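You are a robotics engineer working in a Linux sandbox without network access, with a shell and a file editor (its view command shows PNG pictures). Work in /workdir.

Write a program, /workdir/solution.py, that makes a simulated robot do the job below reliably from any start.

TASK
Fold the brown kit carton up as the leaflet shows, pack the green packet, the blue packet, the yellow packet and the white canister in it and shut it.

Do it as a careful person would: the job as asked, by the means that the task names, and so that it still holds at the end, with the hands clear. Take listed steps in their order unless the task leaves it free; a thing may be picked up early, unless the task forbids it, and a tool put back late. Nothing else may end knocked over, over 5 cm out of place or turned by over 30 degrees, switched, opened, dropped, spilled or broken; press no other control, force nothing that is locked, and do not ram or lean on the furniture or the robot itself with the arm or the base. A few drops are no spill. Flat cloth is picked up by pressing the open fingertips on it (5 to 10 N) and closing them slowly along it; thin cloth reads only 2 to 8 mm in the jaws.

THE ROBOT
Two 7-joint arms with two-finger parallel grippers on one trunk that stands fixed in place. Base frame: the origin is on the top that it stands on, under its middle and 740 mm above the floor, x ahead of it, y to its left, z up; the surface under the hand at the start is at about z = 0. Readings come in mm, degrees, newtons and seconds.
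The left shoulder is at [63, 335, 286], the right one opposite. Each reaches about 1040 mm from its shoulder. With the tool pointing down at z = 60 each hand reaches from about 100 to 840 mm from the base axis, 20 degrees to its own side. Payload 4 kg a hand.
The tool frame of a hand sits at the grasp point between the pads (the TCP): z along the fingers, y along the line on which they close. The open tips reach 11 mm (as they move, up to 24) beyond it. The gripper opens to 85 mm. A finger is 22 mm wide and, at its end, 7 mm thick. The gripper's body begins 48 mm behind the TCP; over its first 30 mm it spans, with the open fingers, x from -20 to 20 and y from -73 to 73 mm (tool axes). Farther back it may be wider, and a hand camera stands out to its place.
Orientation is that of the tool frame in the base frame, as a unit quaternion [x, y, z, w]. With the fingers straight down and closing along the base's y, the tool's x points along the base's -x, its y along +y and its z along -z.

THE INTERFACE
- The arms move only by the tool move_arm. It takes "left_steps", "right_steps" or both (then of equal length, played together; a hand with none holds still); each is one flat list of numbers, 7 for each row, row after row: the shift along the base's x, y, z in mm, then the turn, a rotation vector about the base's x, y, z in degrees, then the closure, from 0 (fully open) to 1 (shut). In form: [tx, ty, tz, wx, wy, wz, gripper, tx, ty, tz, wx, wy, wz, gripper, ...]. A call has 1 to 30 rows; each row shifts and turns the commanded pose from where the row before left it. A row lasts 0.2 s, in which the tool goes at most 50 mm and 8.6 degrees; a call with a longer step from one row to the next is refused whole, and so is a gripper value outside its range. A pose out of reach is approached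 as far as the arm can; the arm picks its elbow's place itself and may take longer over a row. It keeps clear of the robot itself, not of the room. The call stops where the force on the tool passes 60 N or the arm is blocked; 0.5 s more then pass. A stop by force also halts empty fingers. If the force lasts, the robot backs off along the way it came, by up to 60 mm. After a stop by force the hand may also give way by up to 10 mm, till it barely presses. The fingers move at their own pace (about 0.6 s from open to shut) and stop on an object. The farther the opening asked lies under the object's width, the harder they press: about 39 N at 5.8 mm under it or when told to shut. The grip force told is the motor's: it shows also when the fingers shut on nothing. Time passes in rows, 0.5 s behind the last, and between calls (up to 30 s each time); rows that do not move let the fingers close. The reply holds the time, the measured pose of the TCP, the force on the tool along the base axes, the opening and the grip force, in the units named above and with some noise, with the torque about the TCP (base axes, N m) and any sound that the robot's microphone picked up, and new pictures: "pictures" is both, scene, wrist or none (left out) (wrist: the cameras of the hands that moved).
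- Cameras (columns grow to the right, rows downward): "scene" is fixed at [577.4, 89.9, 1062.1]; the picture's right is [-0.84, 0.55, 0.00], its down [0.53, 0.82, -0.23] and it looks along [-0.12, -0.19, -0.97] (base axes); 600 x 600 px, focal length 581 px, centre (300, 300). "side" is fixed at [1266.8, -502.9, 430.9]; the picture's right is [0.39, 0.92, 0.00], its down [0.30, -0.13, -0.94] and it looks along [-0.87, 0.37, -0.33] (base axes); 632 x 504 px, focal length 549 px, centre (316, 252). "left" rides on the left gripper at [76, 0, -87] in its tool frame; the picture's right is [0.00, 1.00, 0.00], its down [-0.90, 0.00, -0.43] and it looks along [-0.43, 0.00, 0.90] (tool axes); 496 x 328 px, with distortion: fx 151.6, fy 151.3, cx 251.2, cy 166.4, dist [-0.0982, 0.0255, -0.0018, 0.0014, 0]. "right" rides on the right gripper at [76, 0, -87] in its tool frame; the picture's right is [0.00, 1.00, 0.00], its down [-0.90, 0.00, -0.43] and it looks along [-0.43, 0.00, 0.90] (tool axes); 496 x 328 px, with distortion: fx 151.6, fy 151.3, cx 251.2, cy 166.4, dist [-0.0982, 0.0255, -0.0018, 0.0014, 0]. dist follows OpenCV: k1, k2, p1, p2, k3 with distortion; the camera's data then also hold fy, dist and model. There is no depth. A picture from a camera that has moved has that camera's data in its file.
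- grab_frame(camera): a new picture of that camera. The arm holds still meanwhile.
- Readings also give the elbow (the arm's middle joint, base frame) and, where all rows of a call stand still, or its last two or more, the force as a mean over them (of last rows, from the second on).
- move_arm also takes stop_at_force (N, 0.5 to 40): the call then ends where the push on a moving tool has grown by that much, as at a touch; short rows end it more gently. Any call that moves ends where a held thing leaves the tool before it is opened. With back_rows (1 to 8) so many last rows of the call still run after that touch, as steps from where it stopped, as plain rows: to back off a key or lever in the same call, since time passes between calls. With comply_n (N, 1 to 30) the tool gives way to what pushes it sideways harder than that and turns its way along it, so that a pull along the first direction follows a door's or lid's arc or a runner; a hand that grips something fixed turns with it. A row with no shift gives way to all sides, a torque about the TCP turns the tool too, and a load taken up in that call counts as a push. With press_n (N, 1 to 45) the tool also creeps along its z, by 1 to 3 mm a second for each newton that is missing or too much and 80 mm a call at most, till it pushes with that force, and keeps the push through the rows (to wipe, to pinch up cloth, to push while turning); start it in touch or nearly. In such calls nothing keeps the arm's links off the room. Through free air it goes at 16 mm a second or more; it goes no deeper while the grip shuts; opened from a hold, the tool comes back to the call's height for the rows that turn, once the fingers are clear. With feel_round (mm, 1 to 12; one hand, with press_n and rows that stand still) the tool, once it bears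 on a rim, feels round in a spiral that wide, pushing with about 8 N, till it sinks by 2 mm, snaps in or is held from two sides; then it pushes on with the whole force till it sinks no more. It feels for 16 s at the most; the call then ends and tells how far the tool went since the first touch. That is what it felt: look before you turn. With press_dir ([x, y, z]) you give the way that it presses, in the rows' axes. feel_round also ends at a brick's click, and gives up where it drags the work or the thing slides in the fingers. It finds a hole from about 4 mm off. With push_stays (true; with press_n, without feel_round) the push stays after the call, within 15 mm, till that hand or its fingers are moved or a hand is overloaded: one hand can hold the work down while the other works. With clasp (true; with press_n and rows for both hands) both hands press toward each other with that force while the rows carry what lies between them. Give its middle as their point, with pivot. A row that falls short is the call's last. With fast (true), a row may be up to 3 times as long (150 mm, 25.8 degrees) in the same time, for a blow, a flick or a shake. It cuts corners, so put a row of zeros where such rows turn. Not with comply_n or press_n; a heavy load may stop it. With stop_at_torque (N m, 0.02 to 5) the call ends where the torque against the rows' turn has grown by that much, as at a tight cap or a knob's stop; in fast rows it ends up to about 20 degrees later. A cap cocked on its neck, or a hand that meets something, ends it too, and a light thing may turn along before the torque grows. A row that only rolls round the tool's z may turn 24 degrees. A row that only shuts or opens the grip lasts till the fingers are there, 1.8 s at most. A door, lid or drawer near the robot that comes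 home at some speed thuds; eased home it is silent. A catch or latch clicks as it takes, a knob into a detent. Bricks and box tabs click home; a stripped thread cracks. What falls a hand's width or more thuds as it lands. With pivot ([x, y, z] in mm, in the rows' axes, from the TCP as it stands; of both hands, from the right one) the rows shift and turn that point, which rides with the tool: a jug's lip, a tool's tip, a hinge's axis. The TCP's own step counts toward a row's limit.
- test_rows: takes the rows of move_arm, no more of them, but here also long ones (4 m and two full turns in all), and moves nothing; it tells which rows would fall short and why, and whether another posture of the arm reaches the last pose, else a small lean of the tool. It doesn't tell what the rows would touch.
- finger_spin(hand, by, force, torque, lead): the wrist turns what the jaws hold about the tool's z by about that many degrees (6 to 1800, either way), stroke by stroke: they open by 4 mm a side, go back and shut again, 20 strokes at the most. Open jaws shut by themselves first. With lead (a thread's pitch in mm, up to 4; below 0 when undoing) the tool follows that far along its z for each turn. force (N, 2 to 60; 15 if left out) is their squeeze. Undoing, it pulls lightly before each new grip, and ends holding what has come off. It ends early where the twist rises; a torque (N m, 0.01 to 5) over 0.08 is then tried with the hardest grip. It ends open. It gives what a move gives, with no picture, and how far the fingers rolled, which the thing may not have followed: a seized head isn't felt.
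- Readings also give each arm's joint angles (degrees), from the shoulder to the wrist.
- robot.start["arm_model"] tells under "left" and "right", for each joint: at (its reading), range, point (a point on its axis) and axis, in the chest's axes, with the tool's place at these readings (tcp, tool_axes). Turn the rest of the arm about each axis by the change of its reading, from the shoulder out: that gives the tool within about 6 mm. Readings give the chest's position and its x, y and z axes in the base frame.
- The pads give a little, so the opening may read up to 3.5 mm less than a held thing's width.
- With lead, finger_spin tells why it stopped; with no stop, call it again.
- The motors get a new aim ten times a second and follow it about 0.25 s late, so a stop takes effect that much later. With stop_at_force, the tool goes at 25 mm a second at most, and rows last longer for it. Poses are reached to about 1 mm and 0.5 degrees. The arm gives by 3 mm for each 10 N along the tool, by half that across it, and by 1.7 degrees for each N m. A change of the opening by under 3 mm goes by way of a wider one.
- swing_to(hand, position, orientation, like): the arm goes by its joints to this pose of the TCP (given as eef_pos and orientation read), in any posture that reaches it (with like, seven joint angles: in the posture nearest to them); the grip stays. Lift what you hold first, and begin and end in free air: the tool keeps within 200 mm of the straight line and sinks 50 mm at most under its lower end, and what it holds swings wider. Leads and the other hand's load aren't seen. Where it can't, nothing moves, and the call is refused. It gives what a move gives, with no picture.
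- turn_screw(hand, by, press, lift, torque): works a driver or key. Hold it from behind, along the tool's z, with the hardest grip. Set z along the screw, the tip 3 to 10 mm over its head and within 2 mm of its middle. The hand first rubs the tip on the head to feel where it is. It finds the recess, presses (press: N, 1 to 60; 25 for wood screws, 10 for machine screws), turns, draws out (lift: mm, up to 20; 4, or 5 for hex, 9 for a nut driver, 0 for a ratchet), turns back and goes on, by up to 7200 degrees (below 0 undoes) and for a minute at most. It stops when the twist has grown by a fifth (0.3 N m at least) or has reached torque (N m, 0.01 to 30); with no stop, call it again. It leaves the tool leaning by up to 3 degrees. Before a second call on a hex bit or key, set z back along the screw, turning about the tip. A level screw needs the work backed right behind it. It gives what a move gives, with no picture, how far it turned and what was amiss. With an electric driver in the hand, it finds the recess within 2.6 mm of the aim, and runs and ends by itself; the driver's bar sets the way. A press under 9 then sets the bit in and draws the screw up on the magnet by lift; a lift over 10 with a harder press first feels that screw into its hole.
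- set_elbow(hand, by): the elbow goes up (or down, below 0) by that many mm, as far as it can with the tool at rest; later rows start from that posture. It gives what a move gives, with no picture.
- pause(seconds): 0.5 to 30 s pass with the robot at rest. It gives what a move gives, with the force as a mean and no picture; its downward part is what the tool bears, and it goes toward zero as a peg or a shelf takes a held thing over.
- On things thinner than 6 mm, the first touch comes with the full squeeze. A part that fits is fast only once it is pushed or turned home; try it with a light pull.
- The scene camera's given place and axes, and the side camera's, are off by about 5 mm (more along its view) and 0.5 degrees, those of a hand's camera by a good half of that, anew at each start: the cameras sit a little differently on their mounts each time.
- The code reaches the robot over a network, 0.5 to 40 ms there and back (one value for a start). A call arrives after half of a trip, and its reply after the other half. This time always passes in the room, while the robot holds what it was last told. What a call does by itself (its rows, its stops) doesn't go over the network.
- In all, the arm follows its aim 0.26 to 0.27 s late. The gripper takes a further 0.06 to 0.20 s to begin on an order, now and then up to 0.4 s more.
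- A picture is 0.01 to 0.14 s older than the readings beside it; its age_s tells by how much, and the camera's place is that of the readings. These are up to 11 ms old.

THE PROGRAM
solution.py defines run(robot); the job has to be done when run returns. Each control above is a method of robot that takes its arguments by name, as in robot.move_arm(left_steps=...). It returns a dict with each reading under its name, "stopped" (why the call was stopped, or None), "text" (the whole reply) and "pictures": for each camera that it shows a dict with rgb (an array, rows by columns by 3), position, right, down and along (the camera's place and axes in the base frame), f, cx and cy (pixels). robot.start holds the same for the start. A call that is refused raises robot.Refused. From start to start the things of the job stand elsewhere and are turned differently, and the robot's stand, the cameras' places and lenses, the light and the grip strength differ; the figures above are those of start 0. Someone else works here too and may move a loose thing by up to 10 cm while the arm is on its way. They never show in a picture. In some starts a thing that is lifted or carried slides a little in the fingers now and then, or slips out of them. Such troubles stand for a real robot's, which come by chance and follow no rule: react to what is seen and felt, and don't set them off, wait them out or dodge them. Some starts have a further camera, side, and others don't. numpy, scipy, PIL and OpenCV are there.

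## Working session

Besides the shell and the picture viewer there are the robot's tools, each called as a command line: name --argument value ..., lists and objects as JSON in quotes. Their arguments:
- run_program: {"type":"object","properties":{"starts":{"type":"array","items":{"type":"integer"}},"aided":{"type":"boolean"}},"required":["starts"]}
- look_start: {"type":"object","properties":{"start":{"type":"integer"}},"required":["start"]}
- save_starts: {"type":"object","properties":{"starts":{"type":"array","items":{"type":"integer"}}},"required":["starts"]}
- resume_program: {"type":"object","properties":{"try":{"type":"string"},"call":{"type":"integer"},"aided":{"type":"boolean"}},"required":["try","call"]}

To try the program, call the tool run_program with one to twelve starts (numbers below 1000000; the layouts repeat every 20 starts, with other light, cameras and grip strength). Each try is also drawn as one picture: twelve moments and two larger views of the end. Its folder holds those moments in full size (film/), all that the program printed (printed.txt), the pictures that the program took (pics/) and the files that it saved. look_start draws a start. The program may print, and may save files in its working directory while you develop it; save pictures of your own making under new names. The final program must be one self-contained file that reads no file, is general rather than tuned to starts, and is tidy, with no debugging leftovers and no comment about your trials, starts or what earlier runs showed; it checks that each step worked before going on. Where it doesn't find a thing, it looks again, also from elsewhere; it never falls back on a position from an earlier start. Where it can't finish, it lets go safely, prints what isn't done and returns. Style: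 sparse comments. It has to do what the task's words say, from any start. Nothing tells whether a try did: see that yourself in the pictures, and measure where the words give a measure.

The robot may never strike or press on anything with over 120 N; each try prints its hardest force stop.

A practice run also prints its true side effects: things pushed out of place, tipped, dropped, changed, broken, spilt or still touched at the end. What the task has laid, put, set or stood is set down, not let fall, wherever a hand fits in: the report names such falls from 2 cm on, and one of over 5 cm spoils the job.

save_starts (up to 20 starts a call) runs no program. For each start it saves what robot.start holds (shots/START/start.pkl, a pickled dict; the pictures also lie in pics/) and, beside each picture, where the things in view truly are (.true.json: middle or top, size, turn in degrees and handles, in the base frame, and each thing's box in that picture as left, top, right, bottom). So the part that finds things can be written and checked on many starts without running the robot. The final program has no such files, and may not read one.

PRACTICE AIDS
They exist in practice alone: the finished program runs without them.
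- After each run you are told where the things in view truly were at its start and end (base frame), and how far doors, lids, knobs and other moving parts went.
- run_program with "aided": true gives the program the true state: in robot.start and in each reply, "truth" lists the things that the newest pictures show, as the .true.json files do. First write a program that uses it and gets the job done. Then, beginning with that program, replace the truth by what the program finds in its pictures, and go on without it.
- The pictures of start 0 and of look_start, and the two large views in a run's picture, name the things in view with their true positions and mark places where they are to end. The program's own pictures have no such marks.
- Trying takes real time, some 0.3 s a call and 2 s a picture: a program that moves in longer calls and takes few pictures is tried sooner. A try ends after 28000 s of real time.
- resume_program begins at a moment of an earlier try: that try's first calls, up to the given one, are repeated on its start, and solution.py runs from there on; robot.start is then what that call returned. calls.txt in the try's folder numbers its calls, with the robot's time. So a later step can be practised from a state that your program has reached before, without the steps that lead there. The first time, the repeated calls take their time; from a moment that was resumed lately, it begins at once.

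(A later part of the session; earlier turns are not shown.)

```bash
cd /workdir; sed -n 400,720p src/p6_job.py; cat dev/dbg.py dev/mk.py
```

```text
                return True
            cost[norm(spots - spots[i]) < 55] = np.inf
        return False

    # ------------------------------------------------------------ carrying things

    def standing_card(self):
        return [hull(slab.reshape(-1, 3)) for slab in self.carton.slabs().values() if slab[..., 2].max() > 9]

    def grips(self, name, place, packing):
        """Ways to take hold of a thing. To go into the carton, it is held upright and across its width."""
        thing = THINGS[name]
        kinds = [(spin, thing.width, 0) for spin in ((0, 180) if thing.length > thing.width else range(0, 360, 30))]
        if thing.length > thing.width and not packing:
            kinds += [(spin, thing.length, 8) for spin in (90, 270)]
        shapes = self.standing_card() + [hull(thing_corners(*t)) for n, t in self.things.items() if n != name]
        for (spin, width, cost), tilt in itertools.product(kinds, (0,) if packing else (0, 18, -18, 33, -33)):
            axes = upright(turn(Z, place[2] + spin) @ X) @ turn(Y, tilt)
            for gap in (width + 24, width + 12):
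                fingers = vec(*itertools.product((-11, 0, 11), (-gap / 2 - 7, -gap / 2, gap / 2, gap / 2 + 7), (0, -45)))
                room = min([outside(shape, vec(*place[:2], 0) + fingers @ axes.T).min() for shape in shapes], default=50)
                if room > (5 if gap > width + 12 else 1):
                    yield Grip(axes, width, gap, 6 + 8 * abs(sin(tilt)), cost + max(0, 8 - room) + abs(tilt) / 3)
                    break

    def carry_line(self, start, goal):
        """Points from one spot to another: round the raised lid, high over the walls and low elsewhere."""
        stops = [start[:2], goal[:2]]
        local = apply(np.linalg.inv(self.carton.frame), at_height(stops, 0))
        if self.carton.bends["back"] > 4 and local[0, 0] < -30 < local[1, 0] + 45 and abs(local[0, :2]).max() > 92:
            side = np.copysign(1, local[0, 1])
            corners = vec((local[0, 0], side * max(abs(local[0, 1]), 200), 0), (20, side * 170, 0))
            stops[1:1] = apply(self.carton.frame, corners)[:, :2]
        way = np.r_[0, np.cumsum(norm(np.diff(stops, axis=0)) + 1)]
        line = np.column_stack([np.interp(np.linspace(0, way[-1], 11), way, column) for column in np.transpose(stops)])
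        near = np.min([outside(shape, line) for shape in self.standing_card()] + [np.full(11, np.inf)], 0) < 45 + way[-1] / 10
        return np.column_stack([line, np.where(near, 68, 34)])

    def plan_carry(self, name, start, targets, packing, least=3):
        """The hand, the grip and the path that take a thing from a place to one of the targets."""
        options = []
        lines = [self.carry_line(start, target) for target in targets]
        for grip, (target, line) in itertools.product(self.grips(name, start, packing), zip(targets, lines)):
            heading = atan(grip.axes[1, 0], grip.axes[0, 0]) if packing else start[2]
            swings = wrap(target[2] - heading + vec(0, 180))
            for swing in swings[np.abs(swings) < 140]:
                aloft = [aim(point, turn(Z, t * swing) @ grip.axes) for t, point in zip(np.linspace(0, 1, len(line)), line)]
                hover, down, land = (raised(aloft[i], z - line[i, 2]) for i, z in ((0, 120), (0, grip.z), (-1, grip.z)))
                options.append((grip, [hover, down, *aloft, land], target, grip.cost + abs(swing) / 45))
        if options:
            way = self.one_hand([poses(option[1]) for option in options], vec(*[option[3] for option in options]))
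            if way.score + options[way.index][3] > least:
                return way, *options[way.index][:3]
        return None

    def carry(self, name, targets, packing):
        """Pick a thing up and set it down at one of the targets; gives the hand that did it."""
        hand = None
        for _ in range(4):
            plan = self.plan_carry(name, self.things[name][1], targets, packing, -3)
            if plan is None:
                raise Setback(f"the {name} cannot be gripped where it lies")
            way, grip, (hover, down, *aloft, land), target = plan
            if way.hand == hand and norm(vec(*difference(self.hands.aims[hand].T, hover.T))).max() < 12:
                break
            if hand and way.hand != hand:
                self.withdraw()
            hand = way.hand
            self.go(hand, way.q[0], Aim(hover.T, grip.gap))
            if name not in self.note_things(self.look()):
                self.withdraw()
                self.search_for(name)
                hand = None
        else:
            raise Setback(f"the {name} does not lie still")
        self.hands.move({hand: [Aim(hover.T, grip.gap), Aim(raised(down, 26).T, grip.gap)]})
        if self.hands.move({hand: [Aim(down.T, grip.gap)]}, touch=5):
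            raise Setback(f"a finger came down on something beside the {name}")
        self.hands.set_gap(hand, 0)
        if abs(self.hands.width(hand) + 1.5 - grip.width) > 3.5:
            raise Setback(f"the jaws did not get the {name} alone")
        self.loose.add(name)
        try:
            self.hands.move({hand: aloft[:1] * 2 + aloft + aloft[-1:]}, step=35)
            if self.hands.width(hand) < grip.width - 8:
                raise Setback(f"the {name} slipped out")
            self.hands.move({hand: [raised(land, 28)]})
        finally:
            if self.hands.width(hand) > 8:
                T = self.hands.aims[hand].T
                self.hands.move({hand: [raised(Aim(T, 0), land.T[2, 3] - 4 - T[2, 3])]}, touch=3)
                self.hands.set_gap(hand, self.hands.width(hand) + 11)
        self.loose.remove(name)
        self.things[name] = name, target
        self.rise(hand)
        return hand

    def is_inside(self, name, place):
        x, y, _ = np.abs(apply(np.linalg.inv(self.carton.frame), thing_corners(name, place))).max(0)
        return x < 70 and y < 84

    def pack(self, name):
        if name in self.packed:
            return
        self.withdraw()
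        if name not in self.note_things(self.look()):
            self.search_for(name)
        place = self.things[name][1]
        slots = [vec(*apply(self.carton.frame, vec(*THINGS[name].slot, 0))[:2], self.carton.place[2])]
        direct = self.plan_carry(name, place, slots, True)
        if not self.is_inside(name, place) or direct and name in self.loose:
            around = self.keep_out(LID_STAGE, [self.carton.place])
            if not direct and not self.set_aside(name, lambda points: around(points) - 30, slots):
                raise Setback(f"the {name} cannot be gripped where it lies")
            hand = self.carry(name, slots, True)
            found = self.note_things(self.look([hand, "scene"]), [name])
            self.withdraw()
            if name not in found:
                self.search_for(name)
            if not self.is_inside(*self.things[name]):
                raise Setback(f"the {name} is not in the carton")
        self.packed.append(name)
        del self.things[name]

    # ------------------------------------------------------------ folding

    def press(self, hand, tool, depth=17):
        self.do(hand, [tool.at(z) for z in (14, 8, *np.linspace(CARD, CARD - depth, 7))])
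        if self.hands.force(hand)[2] < 0.8 * depth:
            raise Setback("the fingers find no support under the card")

    def grip_wall(self, hand, tool):
        self.do(hand, [tool.at(68, 62, 40), tool.at(68, 28, 40)], step=20)
        self.hands.set_gap(hand, 0)
        if not 6 < self.hands.width(hand) < 13:
            raise Setback("the jaws did not get the front wall")

    def approach(self, name):
        """Make room for a step and bring the holding hand over its spot."""
        stage = TRAY_STAGE if name in TRAY_STEPS else LID_STAGE
        self.withdraw()
        if self.unsure:
            self.look_round()
        if stage is not self.stage or stage.steps[name].plan(self.planner, self.carton)[0].score < 2:
            self.settle(stage)
            self.stage = stage
        self.clear(stage, [self.carton.place])
        step = stage.steps[name]
        hold, work = step.plan(self.planner, self.carton, self.tried.setdefault(name, []))
        if work.score < 0:
            raise Setback("the hands cannot reach the carton")
        self.tried[name].append((hold.hand, hold.index, work.index))
        self.go(hold.hand, hold.q[0], self.placed(step.holds[hold.index].keys[0]))
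        self.look_close([hold.hand, "scene"])
        return hold.hand, step.holds[hold.index], work, step.works[work.index]

    def engage(self, name):
        """Hold the carton with one hand and bring the other over its work."""
        holder, hold, work, tool = self.approach(name)
        if isinstance(hold, Press):
            self.press(holder, hold)
        elif isinstance(hold, Tuck):
            self.do(holder, [hold.corner.at(69, z, 0) for z in (66, *range(60, 42, -3), 43)])
        else:
            self.grip_wall(holder, hold)
        self.go(work.hand, work.q[0], self.placed(tool.keys[0]))
        self.look_close()
        return holder, hold, work.hand, tool

    def loosen(self, hand, tool, force, rise, shrink=0):
        """Bend a flat panel for the first time: press on its edge and let friction carry it up."""
        r, low = tool.length, -1

        def push():
            return self.hands.force(hand) @ self.carton.frame[:3, :3] @ tool.out

        self.do(hand, [tool.at(r + 10, 40)], settle=0)
        for again in range(3):
            if again:
                # Beyond the table's edge the card droops, and the fingers can go lower.
                self.do(hand, [tool.at(r + 10, 12), tool.at(r + 5, 5), tool.at(r + 5, -6)], settle=3)
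                low = np.clip(self.hands.lag(hand)[2] - 6, -6, -1)
            bite = force / 1.6 - 2
            self.do(hand, [tool.at(r + d, z) for d, z in ((10, 12), (10, 3), (9, low), (6, low), (0, low), (-bite, low))])
            for _ in range(4):
                if abs(push() - force) < 1.8:
                    break
                bite += np.clip((force - push()) / 1.6, -6, 6)
                self.do(hand, [tool.at(r - bite, low)])
            self.do(hand, [tool.at(np.sqrt(r * r - z * z) - bite - shrink * (z / rise) ** 2, z)
                           for z in np.linspace(0, rise, 7)[1:]])
            carried = push() > 3
            self.do(hand, [tool.at(r + 8, rise)])
            if carried:
                self.carton = self.carton.bent({tool.name: 3})
                self.look_close([hand, other(hand), "scene"])
                return
        raise Setback("the fingers slide off the card's edge")

    def check_bend(self, name, expected, least):
        self.carton, unsure = self.carton.bent({name: expected}), self.unsure
        self.look_round()
        if self.carton.bends[name] < least:
            self.unsure = unsure
            self.look(more=self.look_over(self.carton.slabs()[PANELS[name].parent].mean((0, 1)), 260))
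        if self.carton.bends[name] < least:
            raise Setback(f"the crease keeps only {self.carton.bends[name]:.0f} degrees")

    def fold(self, name, dwell, least):
        holder, _, hand, tool = self.engage(name)
        if self.carton.bends[name] < 10:
            self.loosen(hand, tool, 15, 0.46 * tool.length)
        self.unsure = [name]
        self.do(hand, tool.path)
        if dwell:
            self.hands.pause(dwell)
        self.do(hand, tool.leave, step=15)
        self.withdraw(hand, holder)
        self.check_bend(name, least + 6, least)

    def fold_ear(self, name):
        holder, _, hand, tool = self.engage(name)
        self.unsure = [name]
        self.do(hand, tool.path)
        self.hands.pause(3)
        self.do(hand, tool.leave)
        self.withdraw(hand, holder)
        self.check_bend(name, 88, 68)

    def roll_front(self):
        _, _, hand, tool = self.engage("front")
        if self.carton.bends["front"] < 10:
            self.loosen(hand, tool, 11, 50, 3)
        self.carton, self.unsure = self.carton.bent({"front": 52, "top": 30, "inner": 2}), ["front"]
        self.do(hand, tool.path + tool.push)
        self.hands.pause(3)
        self.do(hand, tool.leave, step=15)
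        self.check_bend("front", 52, 30)

    def lock_front(self):
        _, _, hand, tool = self.engage("inner")
        over, self.unsure = tool.over(self.carton.bends["inner"] > 15), ["front", "top", "inner"]
        self.do(hand, over[:1])
        try:
            self.do(hand, over[1:], step=8)
            self.do(hand, tool.down, step=4)
            for gap in (6.5, 5.5, 6.5):
                self.do(hand, tool.pinch[:1], step=4)
                self.do(hand, tool.pinch[1:], step=2, settle=4)
                self.hands.set_gap(hand, gap)
                self.do(hand, [tool.at(68.5, 0, gap)], step=2, settle=4)
                self.do(hand, [tool.at(68.5, 12, gap)], step=6)
                if self.hands.heard.count("click") > 1:
                    break
        finally:
            self.hands.set_gap(hand, 50)
        self.do(hand, [tool.at(68, HOVER, 50)])
        if self.hands.heard.count("click") < 2:
            raise Setback("the tabs did not click home")
        self.carton, self.unsure, self.set = self.carton.bent(LOCKED), [], LOCKED
        self.look_round()

    def raise_back(self):
        holder, _, hand, tool = self.engage("back")
        start, self.unsure = self.carton.bends["back"], ["back"]
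        self.do(hand, [tool.at(start, 55, 60), tool.at(start, 55), tool.at(start, 55), tool.at(start, 25)])
        self.do(hand, [tool.at(start, 0)], settle=4)
        if not 1 < self.hands.width(hand) < 7:
            raise Setback("the jaws did not get the wing")
        self.do(hand, [tool.at(angle, 0) for angle in np.linspace(start, tool.PEAK, 16)])
        self.hands.pause(5)
        self.do(hand, [tool.at(angle, 0) for angle in np.linspace(tool.PEAK, tool.REST, 8)])
        self.do(hand, [tool.at(tool.REST, 55)], settle=3)
        self.do(hand, [tool.at(tool.REST, 55, 55)])
        self.carton = self.carton.bent({"back": 30})
        self.withdraw(hand, holder)
        self.check_bend("back", 30, 20)

    def tuck(self, front, rear, path):
        """Lead the flap along a path, making up for how far both hands give; tell if it went in freely."""
        ahead, offset = self.carton.frame[:3, 0], 0
        for target in path:
            self.do(front, [Aim(shift(offset * X) @ target.T, target.gap)], step=6)
            offset = np.clip((self.hands.lag(rear) - self.hands.lag(front)) @ ahead, -16, 2)
            if self.hands.force(front)[2] > 16:
                return False
        return True

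    def shut(self):
        front, jaws, rear, lid = self.engage("lid")
        path, self.unsure = lid.path(self.carton.bends["back"], self.carton.bends["lid"]), ["back", "lid", "flap"]
        for first in range(0, len(path), 5):
            self.do(rear, path[first:first + 5], step=20, settle=1)
            if norm(self.hands.force(rear)) > 11 or self.hands.force(front)[2] < 4:
                raise Setback("the lid does not go over freely")
        self.do(front, jaws.over)
        back = Lid(jaws.y)
        self.do(rear, [raised(path[-1], 18), lid.at(5, 100, 25), back.at(14, 60, 20), back.at(12, 35, 7),
                       back.at(3, 35, 7)], step=20)
        if not any(self.tuck(front, rear, jaws.steer(bend)) for bend in (101, 106, 112)):
            raise Setback("the flap does not go in")
        self.do(front, jaws.home, step=4)
        self.hands.pause(10)
        self.do(front, [jaws.at(42, 60, jaws.GAP), jaws.at(42, HOVER, jaws.GAP)], step=15)
        self.do(rear, [back.at(15, 35, 7), back.at(15, HOVER, 7)])
        self.carton = self.carton.bent(SHUT)
        self.withdraw()
        self.check_bend("lid", 91, 84)


def run(robot):
    job = Job(robot)
    steps = job.steps()
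    for done, (_, action, *arguments) in enumerate(steps):
        try:
            job.attempt(action, *arguments)
        except (GiveUp, Setback) as reason:
            job.let_go()
            print(f"Gave up because {reason}. Not done: {', '.join(dict.fromkeys(step[0] for step in steps[done:]))}.")
            return
    print("The carton is folded, packed and shut.")


import pickle, base64, traceback, time
np.set_printoptions(precision=1, suppress=True, linewidth=200)
TRUE = {"base": "", "front": "front wall", "top": "wall top", "inner": "inner wall", "back": "back wall", "lid": "lid", "flap": "flap"}
for _s, _n in ((1, "right"), (-1, "left")):
    TRUE.update({("side", _s): _n + " side", ("wing", _s): _n + " lid wing", ("ear", 1, _s): _n + " front ear", ("ear", -1, _s): _n + " back ear"})
def ab(n): return n[:2] if isinstance(n, str) else n[0][0] + "".join("+-"[k < 0] for k in n[1:])
TR = {}; LOG = []; SHOWN = {}
def log(*a):
    LOG.append(" ".join(map(str, a))); open("log.txt", "a").write(LOG[-1] + "\n")
def tbend(n):
    t = TR.get(TRUE[n]) or next((v for k, v in TR.items() if n == "flap" and "flap" in k), None)
    return t and t.get("now")
_call = Hands.call
def call(self, control, **k):
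    self.n = getattr(self, "n", 0) + 1
    if self.n > 1150: raise RuntimeError("too many calls")
    try: r = _call(self, control, **k)
    except Setback as e: log("  REFUSED", e); raise
    TR.update({t["name"].replace("brown kit carton", "").strip(): t for t in self.reading.get("truth", [])})
    extra = [l for l in self.reading["text"].split("\n") if l and control != "grab_frame" and not l.startswith(("time_s", "left_", "right_", "chest", "left joints", "right joints", "truth", "stops so"))]
    if extra: log("  !", self.n, control, str(extra)[:170])
    return r
Hands.call = call
_fit = fit_carton
def fit_carton(*a, **k):
    r = _fit(*a, **k); SHOWN["agree"] = r[1]; return r
def report(job, tag):
    c = job.carton; t = TR.get(""); out = [f"  {job.hands.n} {job.hands.reading['time_s']:.0f}s {tag} a{SHOWN.get('agree', 0):.2f}", c.place.round()]
    if t: out.append("err %s" % np.r_[(c.place[:2] - t["centre"][:2]) @ c.frame[:2, :2], wrap(c.place[2] - t["yaw"] + 90)])
    for n in list(PANELS)[1:]:
        tb = tbend(n); v = (c.bends[n], -999 if tb is None else tb)
        if np.abs(vec(*v) - SHOWN.get(n, (0, -999 if tb is None else 0))).max() > 2.5: SHOWN[n] = v; out.append(f"{ab(n)}={v[0]:.0f}" + ("" if tb is None else f"/{tb:.0f}"))
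    log(*out)
def wrapm(name, before=None, after=None):
    f = getattr(Job, name)
    def g(self, *a, **k):
        if before: before(self, *a, **k)
        r = f(self, *a, **k)
        if after: after(self, r, *a, **k)
        return r
    setattr(Job, name, g)
wrapm("look", after=lambda j, r, *a, **k: report(j, "look"))
wrapm("survey", after=lambda j, r: (report(j, "survey"), log("  cams", *[f"{n}{c.error}" for n, c in j.eyes.cameras.items()], "leaflet", None if j.planner.leaflet is None else (j.planner.leaflet[:2, 3], TR.get("carton leaflet", {}).get("centre")))))
_swing = Hands.swing
def swing(self, hand, T, q):
    before = self.angles(hand); _swing(self, hand, T, q)
    if np.abs(self.angles(hand) - q).max() > 20: log("  swing off", self.n, hand, q.round(), self.angles(hand).round())
    self.q = getattr(self, "q", {}); self.q[hand] = self.angles(hand)
Hands.swing = swing
_route = Planner.route
def route(self, hand, start, goal, obstacles):
    try: return _route(self, hand, start, goal, obstacles)
    except Setback: log("  noroute", hand, start.round(), goal.round()); pickle.dump((hand, start, goal, obstacles), open("noroute.pkl", "wb")); raise
Planner.route = route
def things(j, r, *a, **k):
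    bad = [f"{n[0]}:{norm(p[:2] - TR[n]['centre'][:2]):.0f}/{wrap(2 * (p[2] - TR[n]['yaw'])) / 2 * (n[0] != 'w'):.0f}" for n, p in r.items() if n in TR]
    if bad or not TR: log("    things", *bad, *([f"{n[0]}{p.round()}" for n, p in r.items()] if not TR else []))
wrapm("note_things", after=things)
wrapm("best_station", after=lambda j, r, st, steps, R: log("  station", r[0], {ab(k[0]): round(v) for k, v in R.items() if k[1:] == tuple(r[0])}))
wrapm("carry", before=lambda j, n, t, *a: log("  carry", n, j.things[n][1], vec(*t[0])))
wrapm("engage", after=lambda j, r, n: log("  engage", r[0], r[2], type(r[1]).__name__, "F", j.hands.force(r[0]).round()))
def did(j, r, hand, path, **k):
    C = j.carton.frame; T = np.linalg.inv(C) @ j.hands.pose(hand)
    log("      do", j.hands.n, hand[0], (T[:3, 3] + finger_reach(max(0, j.hands.width(hand))) * T[:3, 2]).round(1), "F", (j.hands.force(hand) @ C[:3, :3]).round(), "w%.1f" % j.hands.width(hand), "q3 %.0f>%.0f q6 %.0f" % (getattr(j.hands, "q", {}).get(hand, [0] * 7)[2], *j.hands.angles(hand)[[2, 5]]), *(["oF", (j.hands.force(other(hand)) @ C[:3, :3]).round()] if other(hand) not in j.parked else []), *peek(j))
PEEK = []
def peek(j):
    if not PEEK: return []
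    for c in PEEK[0].split():
        if c in j.eyes.cameras: j.hands.call("grab_frame", camera=c)
    t = TR.get("")
    return [f"{ab(n)}={tbend(n)}" for n in PEEK[1:]] + ([((vec(*t["centre"]) - j.carton.frame[:3, 3]) @ j.carton.frame[:3, :3]).round()] if t else [])
wrapm("do", after=did)
wrapm("lock_front", before=lambda j: PEEK.__setitem__(slice(None), ["scene side", "front", "top", "inner"] if TR else []), after=lambda j, r: PEEK.clear())
_gap = Hands.set_gap
def set_gap(self, hand, gap):
    _gap(self, hand, gap)
    if gap == 0: log("      do shut", self.n, hand, self.width(hand))
Hands.set_gap = set_gap
wrapm("shut", before=lambda j: PEEK.__setitem__(slice(None), ["scene side", "back", "lid", "flap", ("wing", 1), ("wing", -1)] if TR else []))
_learn = Table.learn
def learn(self, spot, there): log("  probe", spot, there); _learn(self, spot, there)
Table.learn = learn
_print = print
def print(*a): log("PRINT", *a); _print(*a)

def snapshot(job, i):
    j = job
    return dict(i=i, t=j.hands.reading["time_s"], n=getattr(j.hands, "n", 0), aims={h: tuple(a) for h, a in j.hands.aims.items()}, carton=j.carton and (j.carton.place, j.carton.bends),
                table=j.table and (j.table.known, j.table.brinks), stage=j.stage and j.stage is TRAY_STAGE, things=dict(j.things), packed=list(j.packed), set=j.set, parked=set(j.parked),
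                leaflet=j.planner.leaflet, cams={n: (c.error, c.cast) for n, c in j.eyes.cameras.items()})
def run(robot):
    hist, first = [], 0
    if RESUME:
        now = dict(robot.start); start = dict(RESUME["start"], **{k: v for k, v in now.items() if k != "pictures"})
        for p in start["pictures"].values(): p["rgb"] = np.full(p.pop("shape"), 120, np.uint8)
        class R:
            def __getattr__(s, k): return start if k == "start" else getattr(robot, k)
        job = j = Job(R()); k = min(RESUME["hist"], key=lambda k: abs(k["t"] - now["time_s"])); first = k["i"]; hist = RESUME["hist"][:first]
        log("resumed", k["t"], now["time_s"]); j.hands.n = k["n"]
        j.hands.aims = {h: Aim(*a) for h, a in k["aims"].items()}; j.carton = Carton(*k["carton"]); j.table = Table(k["table"][0]); j.table.brinks = k["table"][1]
        j.stage = {None: None, True: TRAY_STAGE, False: LID_STAGE}[k["stage"]]; j.things, j.packed, j.parked = k["things"], k["packed"], k["parked"]
        j.planner.leaflet, j.planner.floor, j.set = k["leaflet"], 55, k.get("set", {})
        for n, (e, c) in k["cams"].items(): j.eyes.cameras[n].error, j.eyes.cameras[n].cast = e, c
        keep = RESUME_START
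    else:
        job = Job(robot)
        keep = {k: robot.start[k] for k in ("arm_model", "chest position")}
        keep["pictures"] = {n: dict({k: v for k, v in p.items() if k != "rgb"}, shape=p["rgb"].shape) for n, p in robot.start["pictures"].items()}
    t0 = time.time()
    for i, (title, action, *args) in list(enumerate(job.steps()))[first:LAST]:
        hist.append(snapshot(job, i)); pickle.dump(dict(start=keep, hist=hist), open("state.pkl", "wb"))
        log(f"STEP {i} call {hist[-1]['n']} t={hist[-1]['t']:.0f} real={time.time() - t0:.0f}", title, *args)
        try:
            job.attempt(action, *args) if RETRY else action(*args)
        except (GiveUp, Setback) as e:
            print("FAILED", i, title, args, repr(e)); return
        except Exception:
            print("CRASH", i, title, traceback.format_exc()[-900:]); return
    hist.append(snapshot(job, i + 1)); pickle.dump(dict(start=keep, hist=hist), open("state.pkl", "wb"))
    print("END call", job.hands.n, "real %.0f" % (time.time() - t0), *[f"{ab(n)}={tbend(n):.0f}" for n in list(PANELS)[1:] if tbend(n) is not None])
import sys,glob,base64,os
o=dict(a.split('=') for a in sys.argv[1:] if '=' in a)
src=''.join(open(f).read() for f in sorted(glob.glob('/workdir/src/p*.py')))
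if 'final' not in sys.argv:
    src+=open('/workdir/dev/dbg.py').read()+f"\nLAST={o.get('last')}\nRETRY={o.get('retry',1)}\nRESUME=None\n"
    if 'res' in o:
        b=[open(glob.glob(f'/workdir/runs/{int(r.split("_")[0]):03d}_start'+(r.split("_")+["*"])[1])[0]+'/state.pkl','rb').read() for r in o['res'].split(',')]
        src+="_R=%r\n"%[base64.b64encode(x) for x in b]
        src+='''_run=run
def run(robot):
    global RESUME, RESUME_START
    pick=min(_R,key=lambda b:min(abs(k["t"]-robot.start["time_s"]) for k in pickle.loads(base64.b64decode(b))["hist"]))
    RESUME=pickle.loads(base64.b64decode(pick)); RESUME_START=pickle.loads(base64.b64decode(pick))["start"]
    _run(robot)
'''
    if 'x' in o: src+=open(f"/workdir/dev/{o['x']}.py").read()
open('/workdir/solution.py','w').write(src); compile(src,'s','exec'); print(src.count('\n'),'lines')
```

```bash
cd /workdir; for s in 300 214 318; do echo "== $s"; awk '/^STEP 8/{f=1} /^STEP 9/{f=0} f' runs/058_start$s/log.txt | grep -v "things\|  ! " | cut -c1-170 | head -48; done
```

```text
== 300
STEP 8 call 258 t=518 real=730 locking the front wall
  262 528s look a0.96 [437. -66.  29.] err [ 0.3 -0.8 -0.1]
      do 263 r [-28.3  -5.1   5.9] F [-11.  -1.  41.] w0.0 q3 26>7 q6 22 fr=50.2 to=30.2 in=1.4 [0. 2. 1.]
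  272 538s look a0.98 [436. -63.  29.] err [0.3 0.6 0.1] to=29/30
  engage right left Press F [-8. -5. 40.]
      do 273 l [179.8   0.   62.7] F [1. 0. 0.] w62.5 q3 -1>-1 q6 85 oF [-8. -0. 40.] fr=50.2 to=30.2 in=1.4 [-0. -1.  1.]
      do 276 l [53.3  1.  50.5] F [1. 2. 4.] w63.1 q3 -1>-3 q6 68 oF [-8. -0. 40.] fr=91.2 to=61.4 in=16.4 [-0. -1.  1.]
      do 279 l [52.9 -0.1 21.6] F [-0. -0.  3.] w39.6 q3 -1>2 q6 56 oF [-10.  -1.  40.] fr=90.5 to=88.5 in=41.0 [-0. -1.  1.]
      do 282 l [57.3  0.  17.8] F [-1. -0.  4.] w32.1 q3 -1>4 q6 54 oF [-9. -1. 39.] fr=88.3 to=97.0 in=45.8 [-0. -1.  1.]
      do 285 l [63.4 -0.  16.2] F [-4. -1.  2.] w21.5 q3 -1>7 q6 51 oF [-8. -1. 39.] fr=88.8 to=94.4 in=65.8 [ 1. -1.  1.]
      do 289 l [65.  -0.  16.7] F [-7. 11. 30.] w18.9 q3 -1>7 q6 50 oF [-7. -1. 39.] fr=88.7 to=84.8 in=80.0 [ 1. -1.  1.]
      do 292 l [66.5  0.2 17.1] F [0. 1. 9.] w15.3 q3 -1>7 q6 51 oF [-8.  0. 38.] fr=88.9 to=76.1 in=93.7 [ 1. -1.  1.]
      do 295 l [57.8  0.9 15.4] F [ 1. -0. -0.] w32.0 q3 -1>4 q6 54 oF [-8. -1. 39.] fr=89.7 to=69.9 in=107.2 [ 1. -1.  1.]
      do 298 l [69.6  0.9 14.1] F [3. 0. 1.] w9.3 q3 -1>7 q6 50 oF [-7. -1. 39.] fr=90.0 to=71.2 in=108.9 [ 1. -0.  1.]
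      do 302 l [69.5 -0.1 11.1] F [-0.  5. 17.] w9.6 q3 -1>7 q6 49 oF [-7. -1. 38.] fr=90.0 to=79.9 in=100.6 [ 1. -0.  1.]
      do 305 l [69.5 -0.1 11.1] F [ 2. -1. -0.] w9.6 q3 -1>7 q6 49 oF [-6. -1. 38.] fr=90.0 to=79.9 in=100.6 [ 1. -0.  1.]
      do 308 l [58.9  0.7 15.7] F [-0. -0. -0.] w31.6 q3 -1>3 q6 54 oF [-7. -0. 39.] fr=89.5 to=79.6 in=99.4 [ 1. -0.  1.]
      do 311 l [69.8  0.9 12.9] F [ 3. -2.  0.] w9.0 q3 -1>7 q6 49 oF [-7. -1. 37.] fr=90.0 to=80.3 in=100.2 [ 1. -0.  1.]
      do 315 l [69.9 -1.   7.9] F [ 0.  4. 12.] w9.0 q3 -1>7 q6 49 oF [-6. -1. 38.] fr=89.8 to=80.4 in=100.1 [ 2. -1.  1.]
      do 318 l [70.  -0.7  7.8] F [ 2. -4. -2.] w9.0 q3 -1>7 q6 49 oF [-7.  0. 38.] fr=89.8 to=80.4 in=100.1 [ 2. -1.  1.]
      do 322 l [ 67.6  -0.1 110.5] F [ 0.  1. -0.] w49.9 q3 -1>7 q6 61 oF [-6. -0. 38.] fr=89.5 to=80.2 in=98.9 [ 2. -1.  1.]
PRINT Setback: the tabs did not click home
  334 597s look a0.98 [436. -64.  29.] err [-0.1 -0.9  0.1] fr=90/90 to=46/80 in=109/99 s+=90/89 e++=85/90 s-=88/89 e+-=85/90 e--=93/89
  337 610s look a0.99 [436. -62.  29.] err [ 0.2  1.1 -0. ] to=54/80 in=115/99 e--=90/89
      do 338 r [-27.6   7.    6. ] F [-10.   0.  37.] w0.0 q3 -23>-10 q6 20 fr=89.5 to=80.2 in=98.9 [ 1. -2.  1.]
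  347 624s look a0.97 [437. -64.  29.] err [-0.6 -1.1  0. ]
  engage right left Press F [-8. -3. 36.]
      do 348 l [142.7  -0.8  50.2] F [-0. -0.  1.] w62.3 q3 24>23 q6 83 oF [-9.  0. 35.] fr=89.5 to=80.2 in=98.9 [1. 1. 1.]
      do 351 l [62.1 -0.4 43.3] F [-0.  0. -0.] w62.3 q3 24>22 q6 74 oF [-8.  0. 36.] fr=89.5 to=80.2 in=98.9 [1. 1. 1.]
      do 354 l [54.5  0.1 20.5] F [-1.  0. -0.] w39.6 q3 24>26 q6 61 oF [-8. -0. 37.] fr=89.5 to=80.1 in=99.0 [1. 1. 1.]
      do 357 l [58.6 -0.5 15.2] F [-0. -0. -0.] w31.8 q3 24>27 q6 59 oF [-9.  0. 36.] fr=89.5 to=80.1 in=99.0 [1. 1. 1.]
      do 360 l [69.8  0.5 13.4] F [ 3. -4. -2.] w9.2 q3 24>30 q6 54 oF [-8. -0. 36.] fr=89.8 to=80.4 in=100.1 [1. 1. 1.]
      do 364 l [69.7 -1.1  8.8] F [ 1.  3. 13.] w9.0 q3 24>30 q6 53 oF [-6. -0. 36.] fr=89.8 to=80.5 in=100.0 [2. 2. 1.]
      do 367 l [69.8 -1.1  8.7] F [ 5. -3. -1.] w9.0 q3 24>30 q6 53 oF [-7. -0. 36.] fr=89.8 to=80.5 in=100.0 [2. 2. 1.]
      do 370 l [59.5 -0.8 15.5] F [-0. -0. -0.] w31.5 q3 24>27 q6 59 oF [-6. -1. 36.] fr=89.5 to=80.3 in=98.8 [2. 2. 1.]
      do 373 l [70.1 -0.8 14.1] F [ 4. -2.  0.] w9.2 q3 24>30 q6 54 oF [-8.  1. 36.] fr=89.9 to=80.9 in=99.6 [2. 2. 1.]
      do 377 l [70.3 -1.5 11. ] F [-0.  2. 17.] w9.0 q3 24>30 q6 53 oF [-6.  2. 35.] fr=90.0 to=80.9 in=99.6 [2. 2. 1.]
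      do 380 l [70.3 -1.5 11. ] F [ 3. -4. -0.] w9.0 q3 24>30 q6 53 oF [-6.  1. 35.] fr=90.0 to=80.9 in=99.6 [2. 2. 1.]
      do 383 l [58.9  0.3 15. ] F [ 2.  0. -2.] w31.9 q3 24>27 q6 59 oF [-7.  1. 36.] fr=89.5 to=80.5 in=98.6 [2. 2. 1.]
      do 386 l [70.3 -0.6 13.4] F [5. 1. 1.] w9.2 q3 24>30 q6 54 oF [-6.  0. 36.] fr=90.0 to=81.3 in=99.3 [2. 2. 1.]
      do 390 l [70.4 -2.4  8. ] F [ 0.  3. 13.] w9.6 q3 24>30 q6 53 oF [-6.  1. 35.] fr=89.8 to=81.4 in=99.0 [2. 2. 1.]
      do 393 l [70.3 -1.8  8.2] F [ 6. -6. -2.] w9.6 q3 24>30 q6 53 oF [-6.  0. 36.] fr=89.8 to=81.4 in=99.0 [2. 2. 2.]
      do 397 l [ 67.3  -1.1 111.2] F [ 0.  0. -0.] w50.4 q3 24>33 q6 66 oF [-6.  1. 35.] fr=89.5 to=81.2 in=97.9 [2. 2. 1.]
PRINT Setback: the tabs did not click home
  407 683s look a1.00 [437. -64.  29.] err [-0.5 -0.9  0.3] to=47/81 in=109/98 e--=93/89
  412 698s look a0.97 [437. -62.  29.] err [1.1 0.9 0.4] to=56/81 in=114/98 e-+=93/88
      do 413 r [-25.    0.6   6.2] F [-7. -0. 35.] w0.0 q3 25>-29 q6 -18 fr=89.5 to=81.2 in=97.9 [-1. -1.  1.]
  422 712s look a0.99 [438. -63.  29.] err [ 0.  -0.2  0.3] s-=92/89
== 214
STEP 8 call 293 t=590 real=710 locking the front wall
  297 601s look a0.94 [497. -29.  45.] err [-0.2  0.7  0.3]
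      do 298 r [-27.3   6.4   6.1] F [-10.   2.  33.] w0.0 q3 -0>10 q6 18 fr=50.4 to=30.1 in=1.4 [ 0. -1.  1.]
  307 612s look a0.97 [498. -29.  45.] err [-0.5  1.   0.3] to=24/30 in=9/1
  engage right left Press F [-8. -4. 32.]
      do 308 l [178.7  -0.6  60.9] F [-0.  1.  0.] w62.0 q3 -0>-1 q6 79 oF [-8.  2. 32.] fr=50.4 to=30.1 in=1.4 [ 1. -1.  1.]
      do 311 l [54.4 -0.4 50.4] F [ 1. -1.  5.] w63.1 q3 -0>-3 q6 65 oF [-8.  3. 33.] fr=91.3 to=58.7 in=19.1 [ 1. -1.  1.]
      do 315 l [54.4 -1.1 21.9] F [-1.  0.  3.] w39.2 q3 -0>4 q6 56 oF [-11.   1.  36.] fr=88.3 to=74.6 in=58.3 [ 1. -1.  1.]
      do 318 l [59.1 -1.2 18. ] F [ 1. -1.  3.] w30.1 q3 -0>6 q6 55 oF [-10.   0.  37.] fr=87.8 to=78.2 in=69.0 [ 1. -1.  1.]
      do 321 l [69.  -1.2 16.8] F [ 2. -2. -0.] w9.3 q3 -0>9 q6 52 oF [-10.  -0.  35.] fr=90.1 to=70.6 in=109.6 [ 1. -1.  1.]
      do 325 l [69.5 -2.7 10.3] F [ 1.  2. 16.] w9.3 q3 -0>9 q6 50 oF [-11.  -0.  35.] fr=90.0 to=72.5 in=107.7 [ 1. -0.  1.]
      do 328 l [69.9 -2.1 10.1] F [ 4. -5. -0.] w9.3 q3 -0>9 q6 50 oF [-10.   2.  36.] fr=90.0 to=72.7 in=107.5 [ 1. -0.  1.]
      do 331 l [58.9  0.2 16. ] F [ 3. -1. -2.] w32.9 q3 -0>5 q6 54 oF [-9.  1. 36.] fr=87.2 to=56.2 in=90.3 [ 1. -0.  1.]
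      do 334 l [70.  -0.2 14.6] F [ 4. -2. -3.] w9.3 q3 -0>9 q6 52 oF [-9.  1. 35.] fr=90.3 to=66.4 in=113.5 [ 1. -0.  1.]
      do 338 l [70.2 -1.2 12.1] F [ 1.  6. 18.] w9.3 q3 -0>9 q6 51 oF [-8.  2. 35.] fr=90.2 to=68.7 in=111.3 [2. 0. 1.]
      do 341 l [70.2 -1.2 12.1] F [ 5. -4.  0.] w9.3 q3 -0>9 q6 51 oF [-9.  1. 35.] fr=90.2 to=68.9 in=111.1 [2. 0. 1.]
      do 344 l [59.4 -0.6 16.2] F [ 2. -1.  1.] w32.4 q3 -0>5 q6 54 oF [-9.  1. 36.] fr=87.5 to=58.0 in=88.7 [2. 0. 1.]
      do 347 l [70.3 -0.6 14.7] F [ 4. -1. -2.] w9.2 q3 -0>9 q6 51 oF [-9.  2. 34.] fr=90.2 to=65.9 in=113.9 [2. 0. 1.]
      do 351 l [70.7 -2.2  9.8] F [ 3.  4. 14.] w9.3 q3 -0>8 q6 51 oF [-8.  2. 34.] fr=90.1 to=67.8 in=112.1 [ 3. -0.  1.]
      do 354 l [70.7 -2.   9.8] F [ 5. -5.  0.] w9.3 q3 -0>8 q6 51 oF [-9.  2. 34.] fr=90.1 to=68.0 in=111.9 [ 3. -0.  1.]
      do 358 l [ 67.2  -0.5 111.3] F [-1.  0.  0.] w50.0 q3 -0>9 q6 64 oF [-8.  3. 35.] fr=51.9 to=43.4 in=67.5 [ 3. -0.  1.]
PRINT Setback: the tabs did not click home
  368 672s look a0.96 [500. -27.  46.] err [ 1.1 -0.6 -0.4] fr=56/52 to=5/43 in=106/68 e+-=73/87 e--=82/88
  371 686s look a0.95 [499. -26.  46.] err [ 0.4  0.3 -0.2] e++=92/87
      do 372 r [-25.5  -0.3   6.2] F [-10.   1.  33.] w0.0 q3 -24>12 q6 -2 fr=51.8 to=43.4 in=67.5 [ 0. -1.  1.]
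  381 700s look a0.98 [500. -26.  46.] err [-0.2 -0.  -0.3] fr=53/52 to=22/43 in=91/68 e--=85/88
  engage right left Press F [-8. -4. 32.]
      do 382 l [143.3   0.6  52. ] F [ 0.  1. -1.] w62.0 q3 23>22 q6 78 oF [-8.  2. 33.] fr=51.8 to=43.4 in=67.5 [0. 0. 1.]
      do 385 l [63.6 -0.3 42.4] F [-1. -0. -0.] w62.7 q3 23>21 q6 71 oF [-8.  1. 32.] fr=60.6 to=43.2 in=67.3 [ 1. -1.  1.]
      do 388 l [54.8  0.  19.4] F [-1.  1.  2.] w38.1 q3 23>25 q6 61 oF [-7.  2. 32.] fr=88.0 to=45.3 in=92.2 [ 1. -1.  1.]
      do 391 l [59.4 -0.1 17.3] F [-0.  3.  5.] w29.0 q3 23>27 q6 59 oF [-7.  2. 33.] fr=88.6 to=46.7 in=102.4 [ 1. -1.  1.]
      do 394 l [69.  -0.2 14.9] F [ 0. -3.  0.] w9.1 q3 23>30 q6 56 oF [-5.  2. 32.] fr=90.4 to=61.9 in=117.7 [ 1. -1.  1.]
      do 398 l [69.2 -0.3 14.4] F [-1.  7. 24.] w9.1 q3 23>30 q6 56 oF [-6.  2. 32.] fr=90.2 to=65.3 in=114.5 [ 1. -1.  1.]
      do 401 l [69.2 -0.3 14.4] F [1. 1. 5.] w9.1 q3 23>30 q6 56 oF [-7.  2. 31.] fr=90.2 to=65.8 in=114.1 [ 1. -1.  1.]
      do 404 l [58.9  0.6 15.1] F [1. 2. 0.] w31.4 q3 23>27 q6 59 oF [-5.  2. 32.] fr=87.2 to=58.1 in=90.2 [ 1. -1.  1.]
      do 407 l [69.3 -0.4 13. ] F [ 1. -2. -4.] w9.1 q3 23>30 q6 55 oF [-5.  1. 32.] fr=90.3 to=64.3 in=115.5 [ 1. -1.  1.]
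      do 411 l [69.5 -0.5 12.9] F [-0.  7. 21.] w9.1 q3 23>30 q6 55 oF [-5.  2. 32.] fr=90.3 to=65.1 in=114.7 [ 1. -1.  1.]
      do 414 l [69.5 -0.6 12.9] F [3. 1. 2.] w9.1 q3 23>30 q6 55 oF [-6.  1. 33.] fr=90.3 to=65.2 in=114.6 [ 1. -1.  1.]
      do 417 l [58.9 -0.1 14.8] F [ 2.  2. -1.] w32.0 q3 23>27 q6 59 oF [-6.  2. 31.] fr=87.3 to=57.6 in=90.7 [ 1. -1.  1.]
      do 420 l [69.9 -0.  13.3] F [ 4. -2. -1.] w9.2 q3 23>30 q6 55 oF [-5.  2. 31.] fr=90.2 to=65.5 in=114.3 [ 2. -1.  1.]
      do 424 l [69.6 -0.7 11.5] F [ 0.  7. 19.] w9.2 q3 23>30 q6 55 oF [-5.  1. 32.] fr=90.2 to=67.9 in=112.1 [ 2. -1.  1.]
      do 427 l [69.6 -0.8 11.4] F [ 3. -0. -1.] w9.2 q3 23>30 q6 55 oF [-6.  1. 33.] fr=90.2 to=68.2 in=111.8 [ 2. -1.  1.]
      do 431 l [ 66.9   0.5 109. ] F [ 0. -0.  1.] w50.6 q3 23>33 q6 66 oF [-6.  1. 33.] fr=51.9 to=43.4 in=69.6 [ 2. -1.  1.]
PRINT Setback: the tabs did not click home
  441 763s look a0.98 [501. -26.  46.] err [ 1.6  0.2 -0.1] fr=56/52 to=3/43 in=109/70 e--=81/88
  445 778s look a0.97 [500. -26.  46.] err [0.6 0.2 0.1] in=103/70
      do 446 r [-27.8  -6.3   6.2] F [-7.  1. 36.] w0.0 q3 26>-2 q6 10 fr=51.7 to=43.4 in=69.5 [0. 1. 1.]
  455 788s look a0.97 [500. -25.  46.] err [-0.1  1.   0.1] fr=52/52 to=14/43 in=100/70 e--=84/88
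== 318
STEP 8 call 267 t=532 real=665 locking the front wall
  270 541s look a0.98 [438. -83.  40.] err [ 0.9  0.8 -0.3] in=20/1
      do 271 r [-27.6   5.4   5.9] F [-7. -1. 38.] w0.0 q3 -24>-6 q6 22 fr=50.1 to=30.7 in=1.4 [-1. -1.  1.]
  280 551s look a0.98 [439. -83.  40.] err [ 0.2 -0.7 -0.2] to=9/31 in=26/1 e-+=92/88
  engage right left Press F [-5. -5. 38.]
      do 281 l [143.8  -0.4  52.8] F [-1. -0.  0.] w62.3 q3 -1>-2 q6 71 oF [-7. -2. 37.] fr=52.7 to=31.3 in=1.6 [-0.  1.  1.]
      do 284 l [64.7 -0.1 44.5] F [ 2. -0.  2.] w65.0 q3 -1>-3 q6 62 oF [-7. -1. 38.] fr=91.1 to=53.4 in=6.2 [-0.  1.  1.]
      do 287 l [57.  -2.3 27.7] F [3. 0. 9.] w46.6 q3 -1>2 q6 55 oF [-7. -1. 38.] fr=89.6 to=67.4 in=9.4 [1. 0. 1.]
      do 290 l [61.1 -2.2 22.9] F [ 3. -1.  7.] w43.8 q3 -1>4 q6 52 oF [-6. -0. 38.] fr=83.7 to=80.2 in=10.3 [1. 0. 1.]
      do 293 l [65.3 -2.  20.9] F [-1. -3.  4.] w41.9 q3 -1>8 q6 51 oF [-7. -2. 37.] fr=82.4 to=88.7 in=10.2 [1. 0. 1.]
      do 297 l [66.8 -2.3 11.7] F [-2.  4. 17.] w37.6 q3 -1>7 q6 49 oF [-6. -0. 37.] fr=85.5 to=91.2 in=23.9 [1. 0. 1.]
      do 300 l [68.1 -1.  15.4] F [-1. -1.  3.] w34.9 q3 -1>8 q6 50 oF [-7. -1. 37.] fr=85.6 to=92.5 in=18.0 [1. 0. 1.]
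      do 304 l [62.3 -1.1 16.9] F [ 4. -1.  5.] w39.2 q3 -1>3 q6 52 oF [-10.   0.  45.] fr=89.7 to=86.1 in=12.2 [1. 0. 1.]
      do 307 l [67.3 -0.5 15.8] F [-3. -1.  4.] w34.7 q3 -1>7 q6 51 oF [-12.   0.  45.] fr=86.5 to=93.3 in=15.5 [1. 0. 1.]
      do 311 l [67.3 -1.2 11.7] F [-1.  9. 23.] w35.2 q3 -1>7 q6 49 oF [-10.  -0.  44.] fr=87.3 to=96.8 in=16.7 [1. 0. 1.]
      do 314 l [67.2 -1.2 12.2] F [-1. -0.  3.] w35.2 q3 -1>7 q6 50 oF [-9.  1. 45.] fr=87.3 to=96.8 in=15.9 [1. 0. 1.]
      do 318 l [60.4 -1.7 16.6] F [ 2. -2.  4.] w39.1 q3 -1>3 q6 52 oF [-9. -1. 45.] fr=87.9 to=88.2 in=12.6 [-1. -1.  1.]
      do 322 l [66.  -1.5 19. ] F [-2. -2.  5.] w34.5 q3 -1>6 q6 50 oF [-10.  -1.  44.] fr=85.4 to=90.0 in=15.4 [-1. -1.  1.]
      do 326 l [65.9 -1.7 12.3] F [-3.  6. 18.] w35.3 q3 -1>6 q6 50 oF [-9. -2. 43.] fr=86.0 to=92.4 in=22.3 [-1. -1.  1.]
      do 330 l [66.8 -1.2 14.4] F [-2.  0.  4.] w35.3 q3 -1>6 q6 50 oF [-10.  -2.  47.] fr=86.0 to=92.7 in=19.7 [-1. -1.  1.]
      do 334 l [ 68.5   0.3 109.4] F [ 0. -0. -0.] w50.9 q3 -1>7 q6 62 oF [-10.  -2.  47.] fr=52.0 to=56.0 in=9.6 [-1. -2.  1.]
PRINT Setback: the tabs did not click home
  345 637s look a0.97 [439. -85.  39.] err [ 1.1 -0.6  0.2] to=68/56 in=-3/10 e-+=87/88 e+-=73/89 e--=89/89
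  349 652s look a0.95 [440. -85.  39.] err [ 1.4 -1.3  0.4] to=63/56 in=-7/10
      do 350 r [-27.5  -5.4   6.1] F [-9.  1. 40.] w0.0 q3 26>12 q6 22 fr=51.8 to=55.9 in=9.6 [-1.  1.  1.]
  359 666s look a0.96 [440. -85.  39.] err [ 0.4 -1.6  0.3] to=67/56 in=-3/10
  engage right left Press F [-8. -5. 40.]
      do 360 l [180.5  -0.3  62.6] F [ 0. -1. -1.] w62.3 q3 24>23 q6 82 oF [-10.   1.  40.] fr=51.8 to=55.9 in=9.6 [-0.  2.  1.]
      do 363 l [57.6 -1.2 51.9] F [3. 0. 6.] w64.8 q3 24>22 q6 69 oF [-8.  1. 39.] fr=69.3 to=85.5 in=10.7 [-0.  2.  1.]
      do 366 l [47.5 -3.2 28.6] F [-8. -0. 11.] w46.5 q3 24>26 q6 60 oF [-8.  1. 38.] fr=71.8 to=87.3 in=23.1 [-0.  2.  1.]
      do 369 l [47.4 -3.5 26.5] F [-13.   2.  14.] w41.2 q3 24>27 q6 59 oF [-5.  0. 38.] fr=71.6 to=84.1 in=28.0 [1. 2. 1.]
      do 372 l [53.6 -4.1 25.5] F [-16.  -1.  12.] w40.6 q3 24>30 q6 56 oF [-0.  0. 34.] fr=71.5 to=76.8 in=38.1 [5. 1. 1.]
      do 376 l [71.9 -5.1 12.5] F [ 2. -3. 15.] w37.8 q3 24>31 q6 54 oF [ 1.  1. 33.] fr=46.2 to=88.8 in=30.0 [5. 1. 1.]
      do 379 l [69.  -2.4 16.2] F [-1. -1.  4.] w35.3 q3 24>31 q6 55 oF [ 0. -0. 34.] fr=47.7 to=89.1 in=28.3 [5. 1. 1.]
      do 383 l [62.  -1.9 19.3] F [ 3. -3.  7.] w38.9 q3 24>28 q6 58 oF [-1.  2. 37.] fr=48.6 to=89.7 in=28.0 [ 3. -0.  1.]
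      do 386 l [67.9 -1.5 17.7] F [-1. -3.  5.] w35.4 q3 24>31 q6 56 oF [-2.  1. 38.] fr=45.0 to=90.7 in=28.2 [ 3. -0.  1.]
      do 391 l [71.4 -1.5 12.7] F [ 1.  8. 22.] w35.4 q3 24>31 q6 54 oF [-3.  1. 37.] fr=40.4 to=93.8 in=26.9 [3. 1. 1.]
      do 394 l [70.2 -1.4 13.9] F [ 2. -0.  3.] w35.4 q3 24>31 q6 55 oF [-3.  0. 38.] fr=42.1 to=93.4 in=26.1 [3. 1. 1.]
      do 397 l [61.7 -1.2 18.9] F [3. 1. 7.] w39.3 q3 24>28 q6 58 oF [-4.  1. 36.] fr=45.1 to=92.7 in=26.0 [3. 1. 1.]
      do 400 l [69.1 -1.6 17.4] F [-1. -1.  3.] w35.0 q3 24>31 q6 56 oF [-4.  1. 38.] fr=43.6 to=92.4 in=26.4 [3. 1. 1.]
      do 405 l [71.1 -2.  13. ] F [ 0.  6. 23.] w35.2 q3 24>31 q6 54 oF [-5.  3. 38.] fr=40.1 to=93.9 in=26.8 [3. 1. 1.]
      do 408 l [70.7 -1.5 14.1] F [ 2. -2.  4.] w35.2 q3 24>31 q6 55 oF [-5.  2. 39.] fr=42.0 to=93.0 in=26.2 [3. 1. 1.]
      do 412 l [ 68.7   0.3 109.8] F [-0.  0. -0.] w50.0 q3 24>34 q6 66 oF [-5.  1. 38.] fr=49.9 to=56.1 in=18.3 [ 3. -0.  1.]
PRINT Setback: the tabs did not click home
  423 753s look a0.97 [442. -85.  39.] err [ 1.2 -0.8  0. ] to=72/56 in=2/18 e++=98/88
  426 764s look a0.94 [441. -83.  39.] err [1.1 1.3 0.1] e-+=90/88
      do 427 r [-27.6   6.6   5.9] F [-10.   2.  41.] w0.0 q3 -24>-6 q6 22 fr=49.8 to=56.1 in=18.3 [-1. -1.  1.]
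  436 774s look a0.97 [442. -84.  39.] err [0.4 0.9 0.2] to=69/56
```

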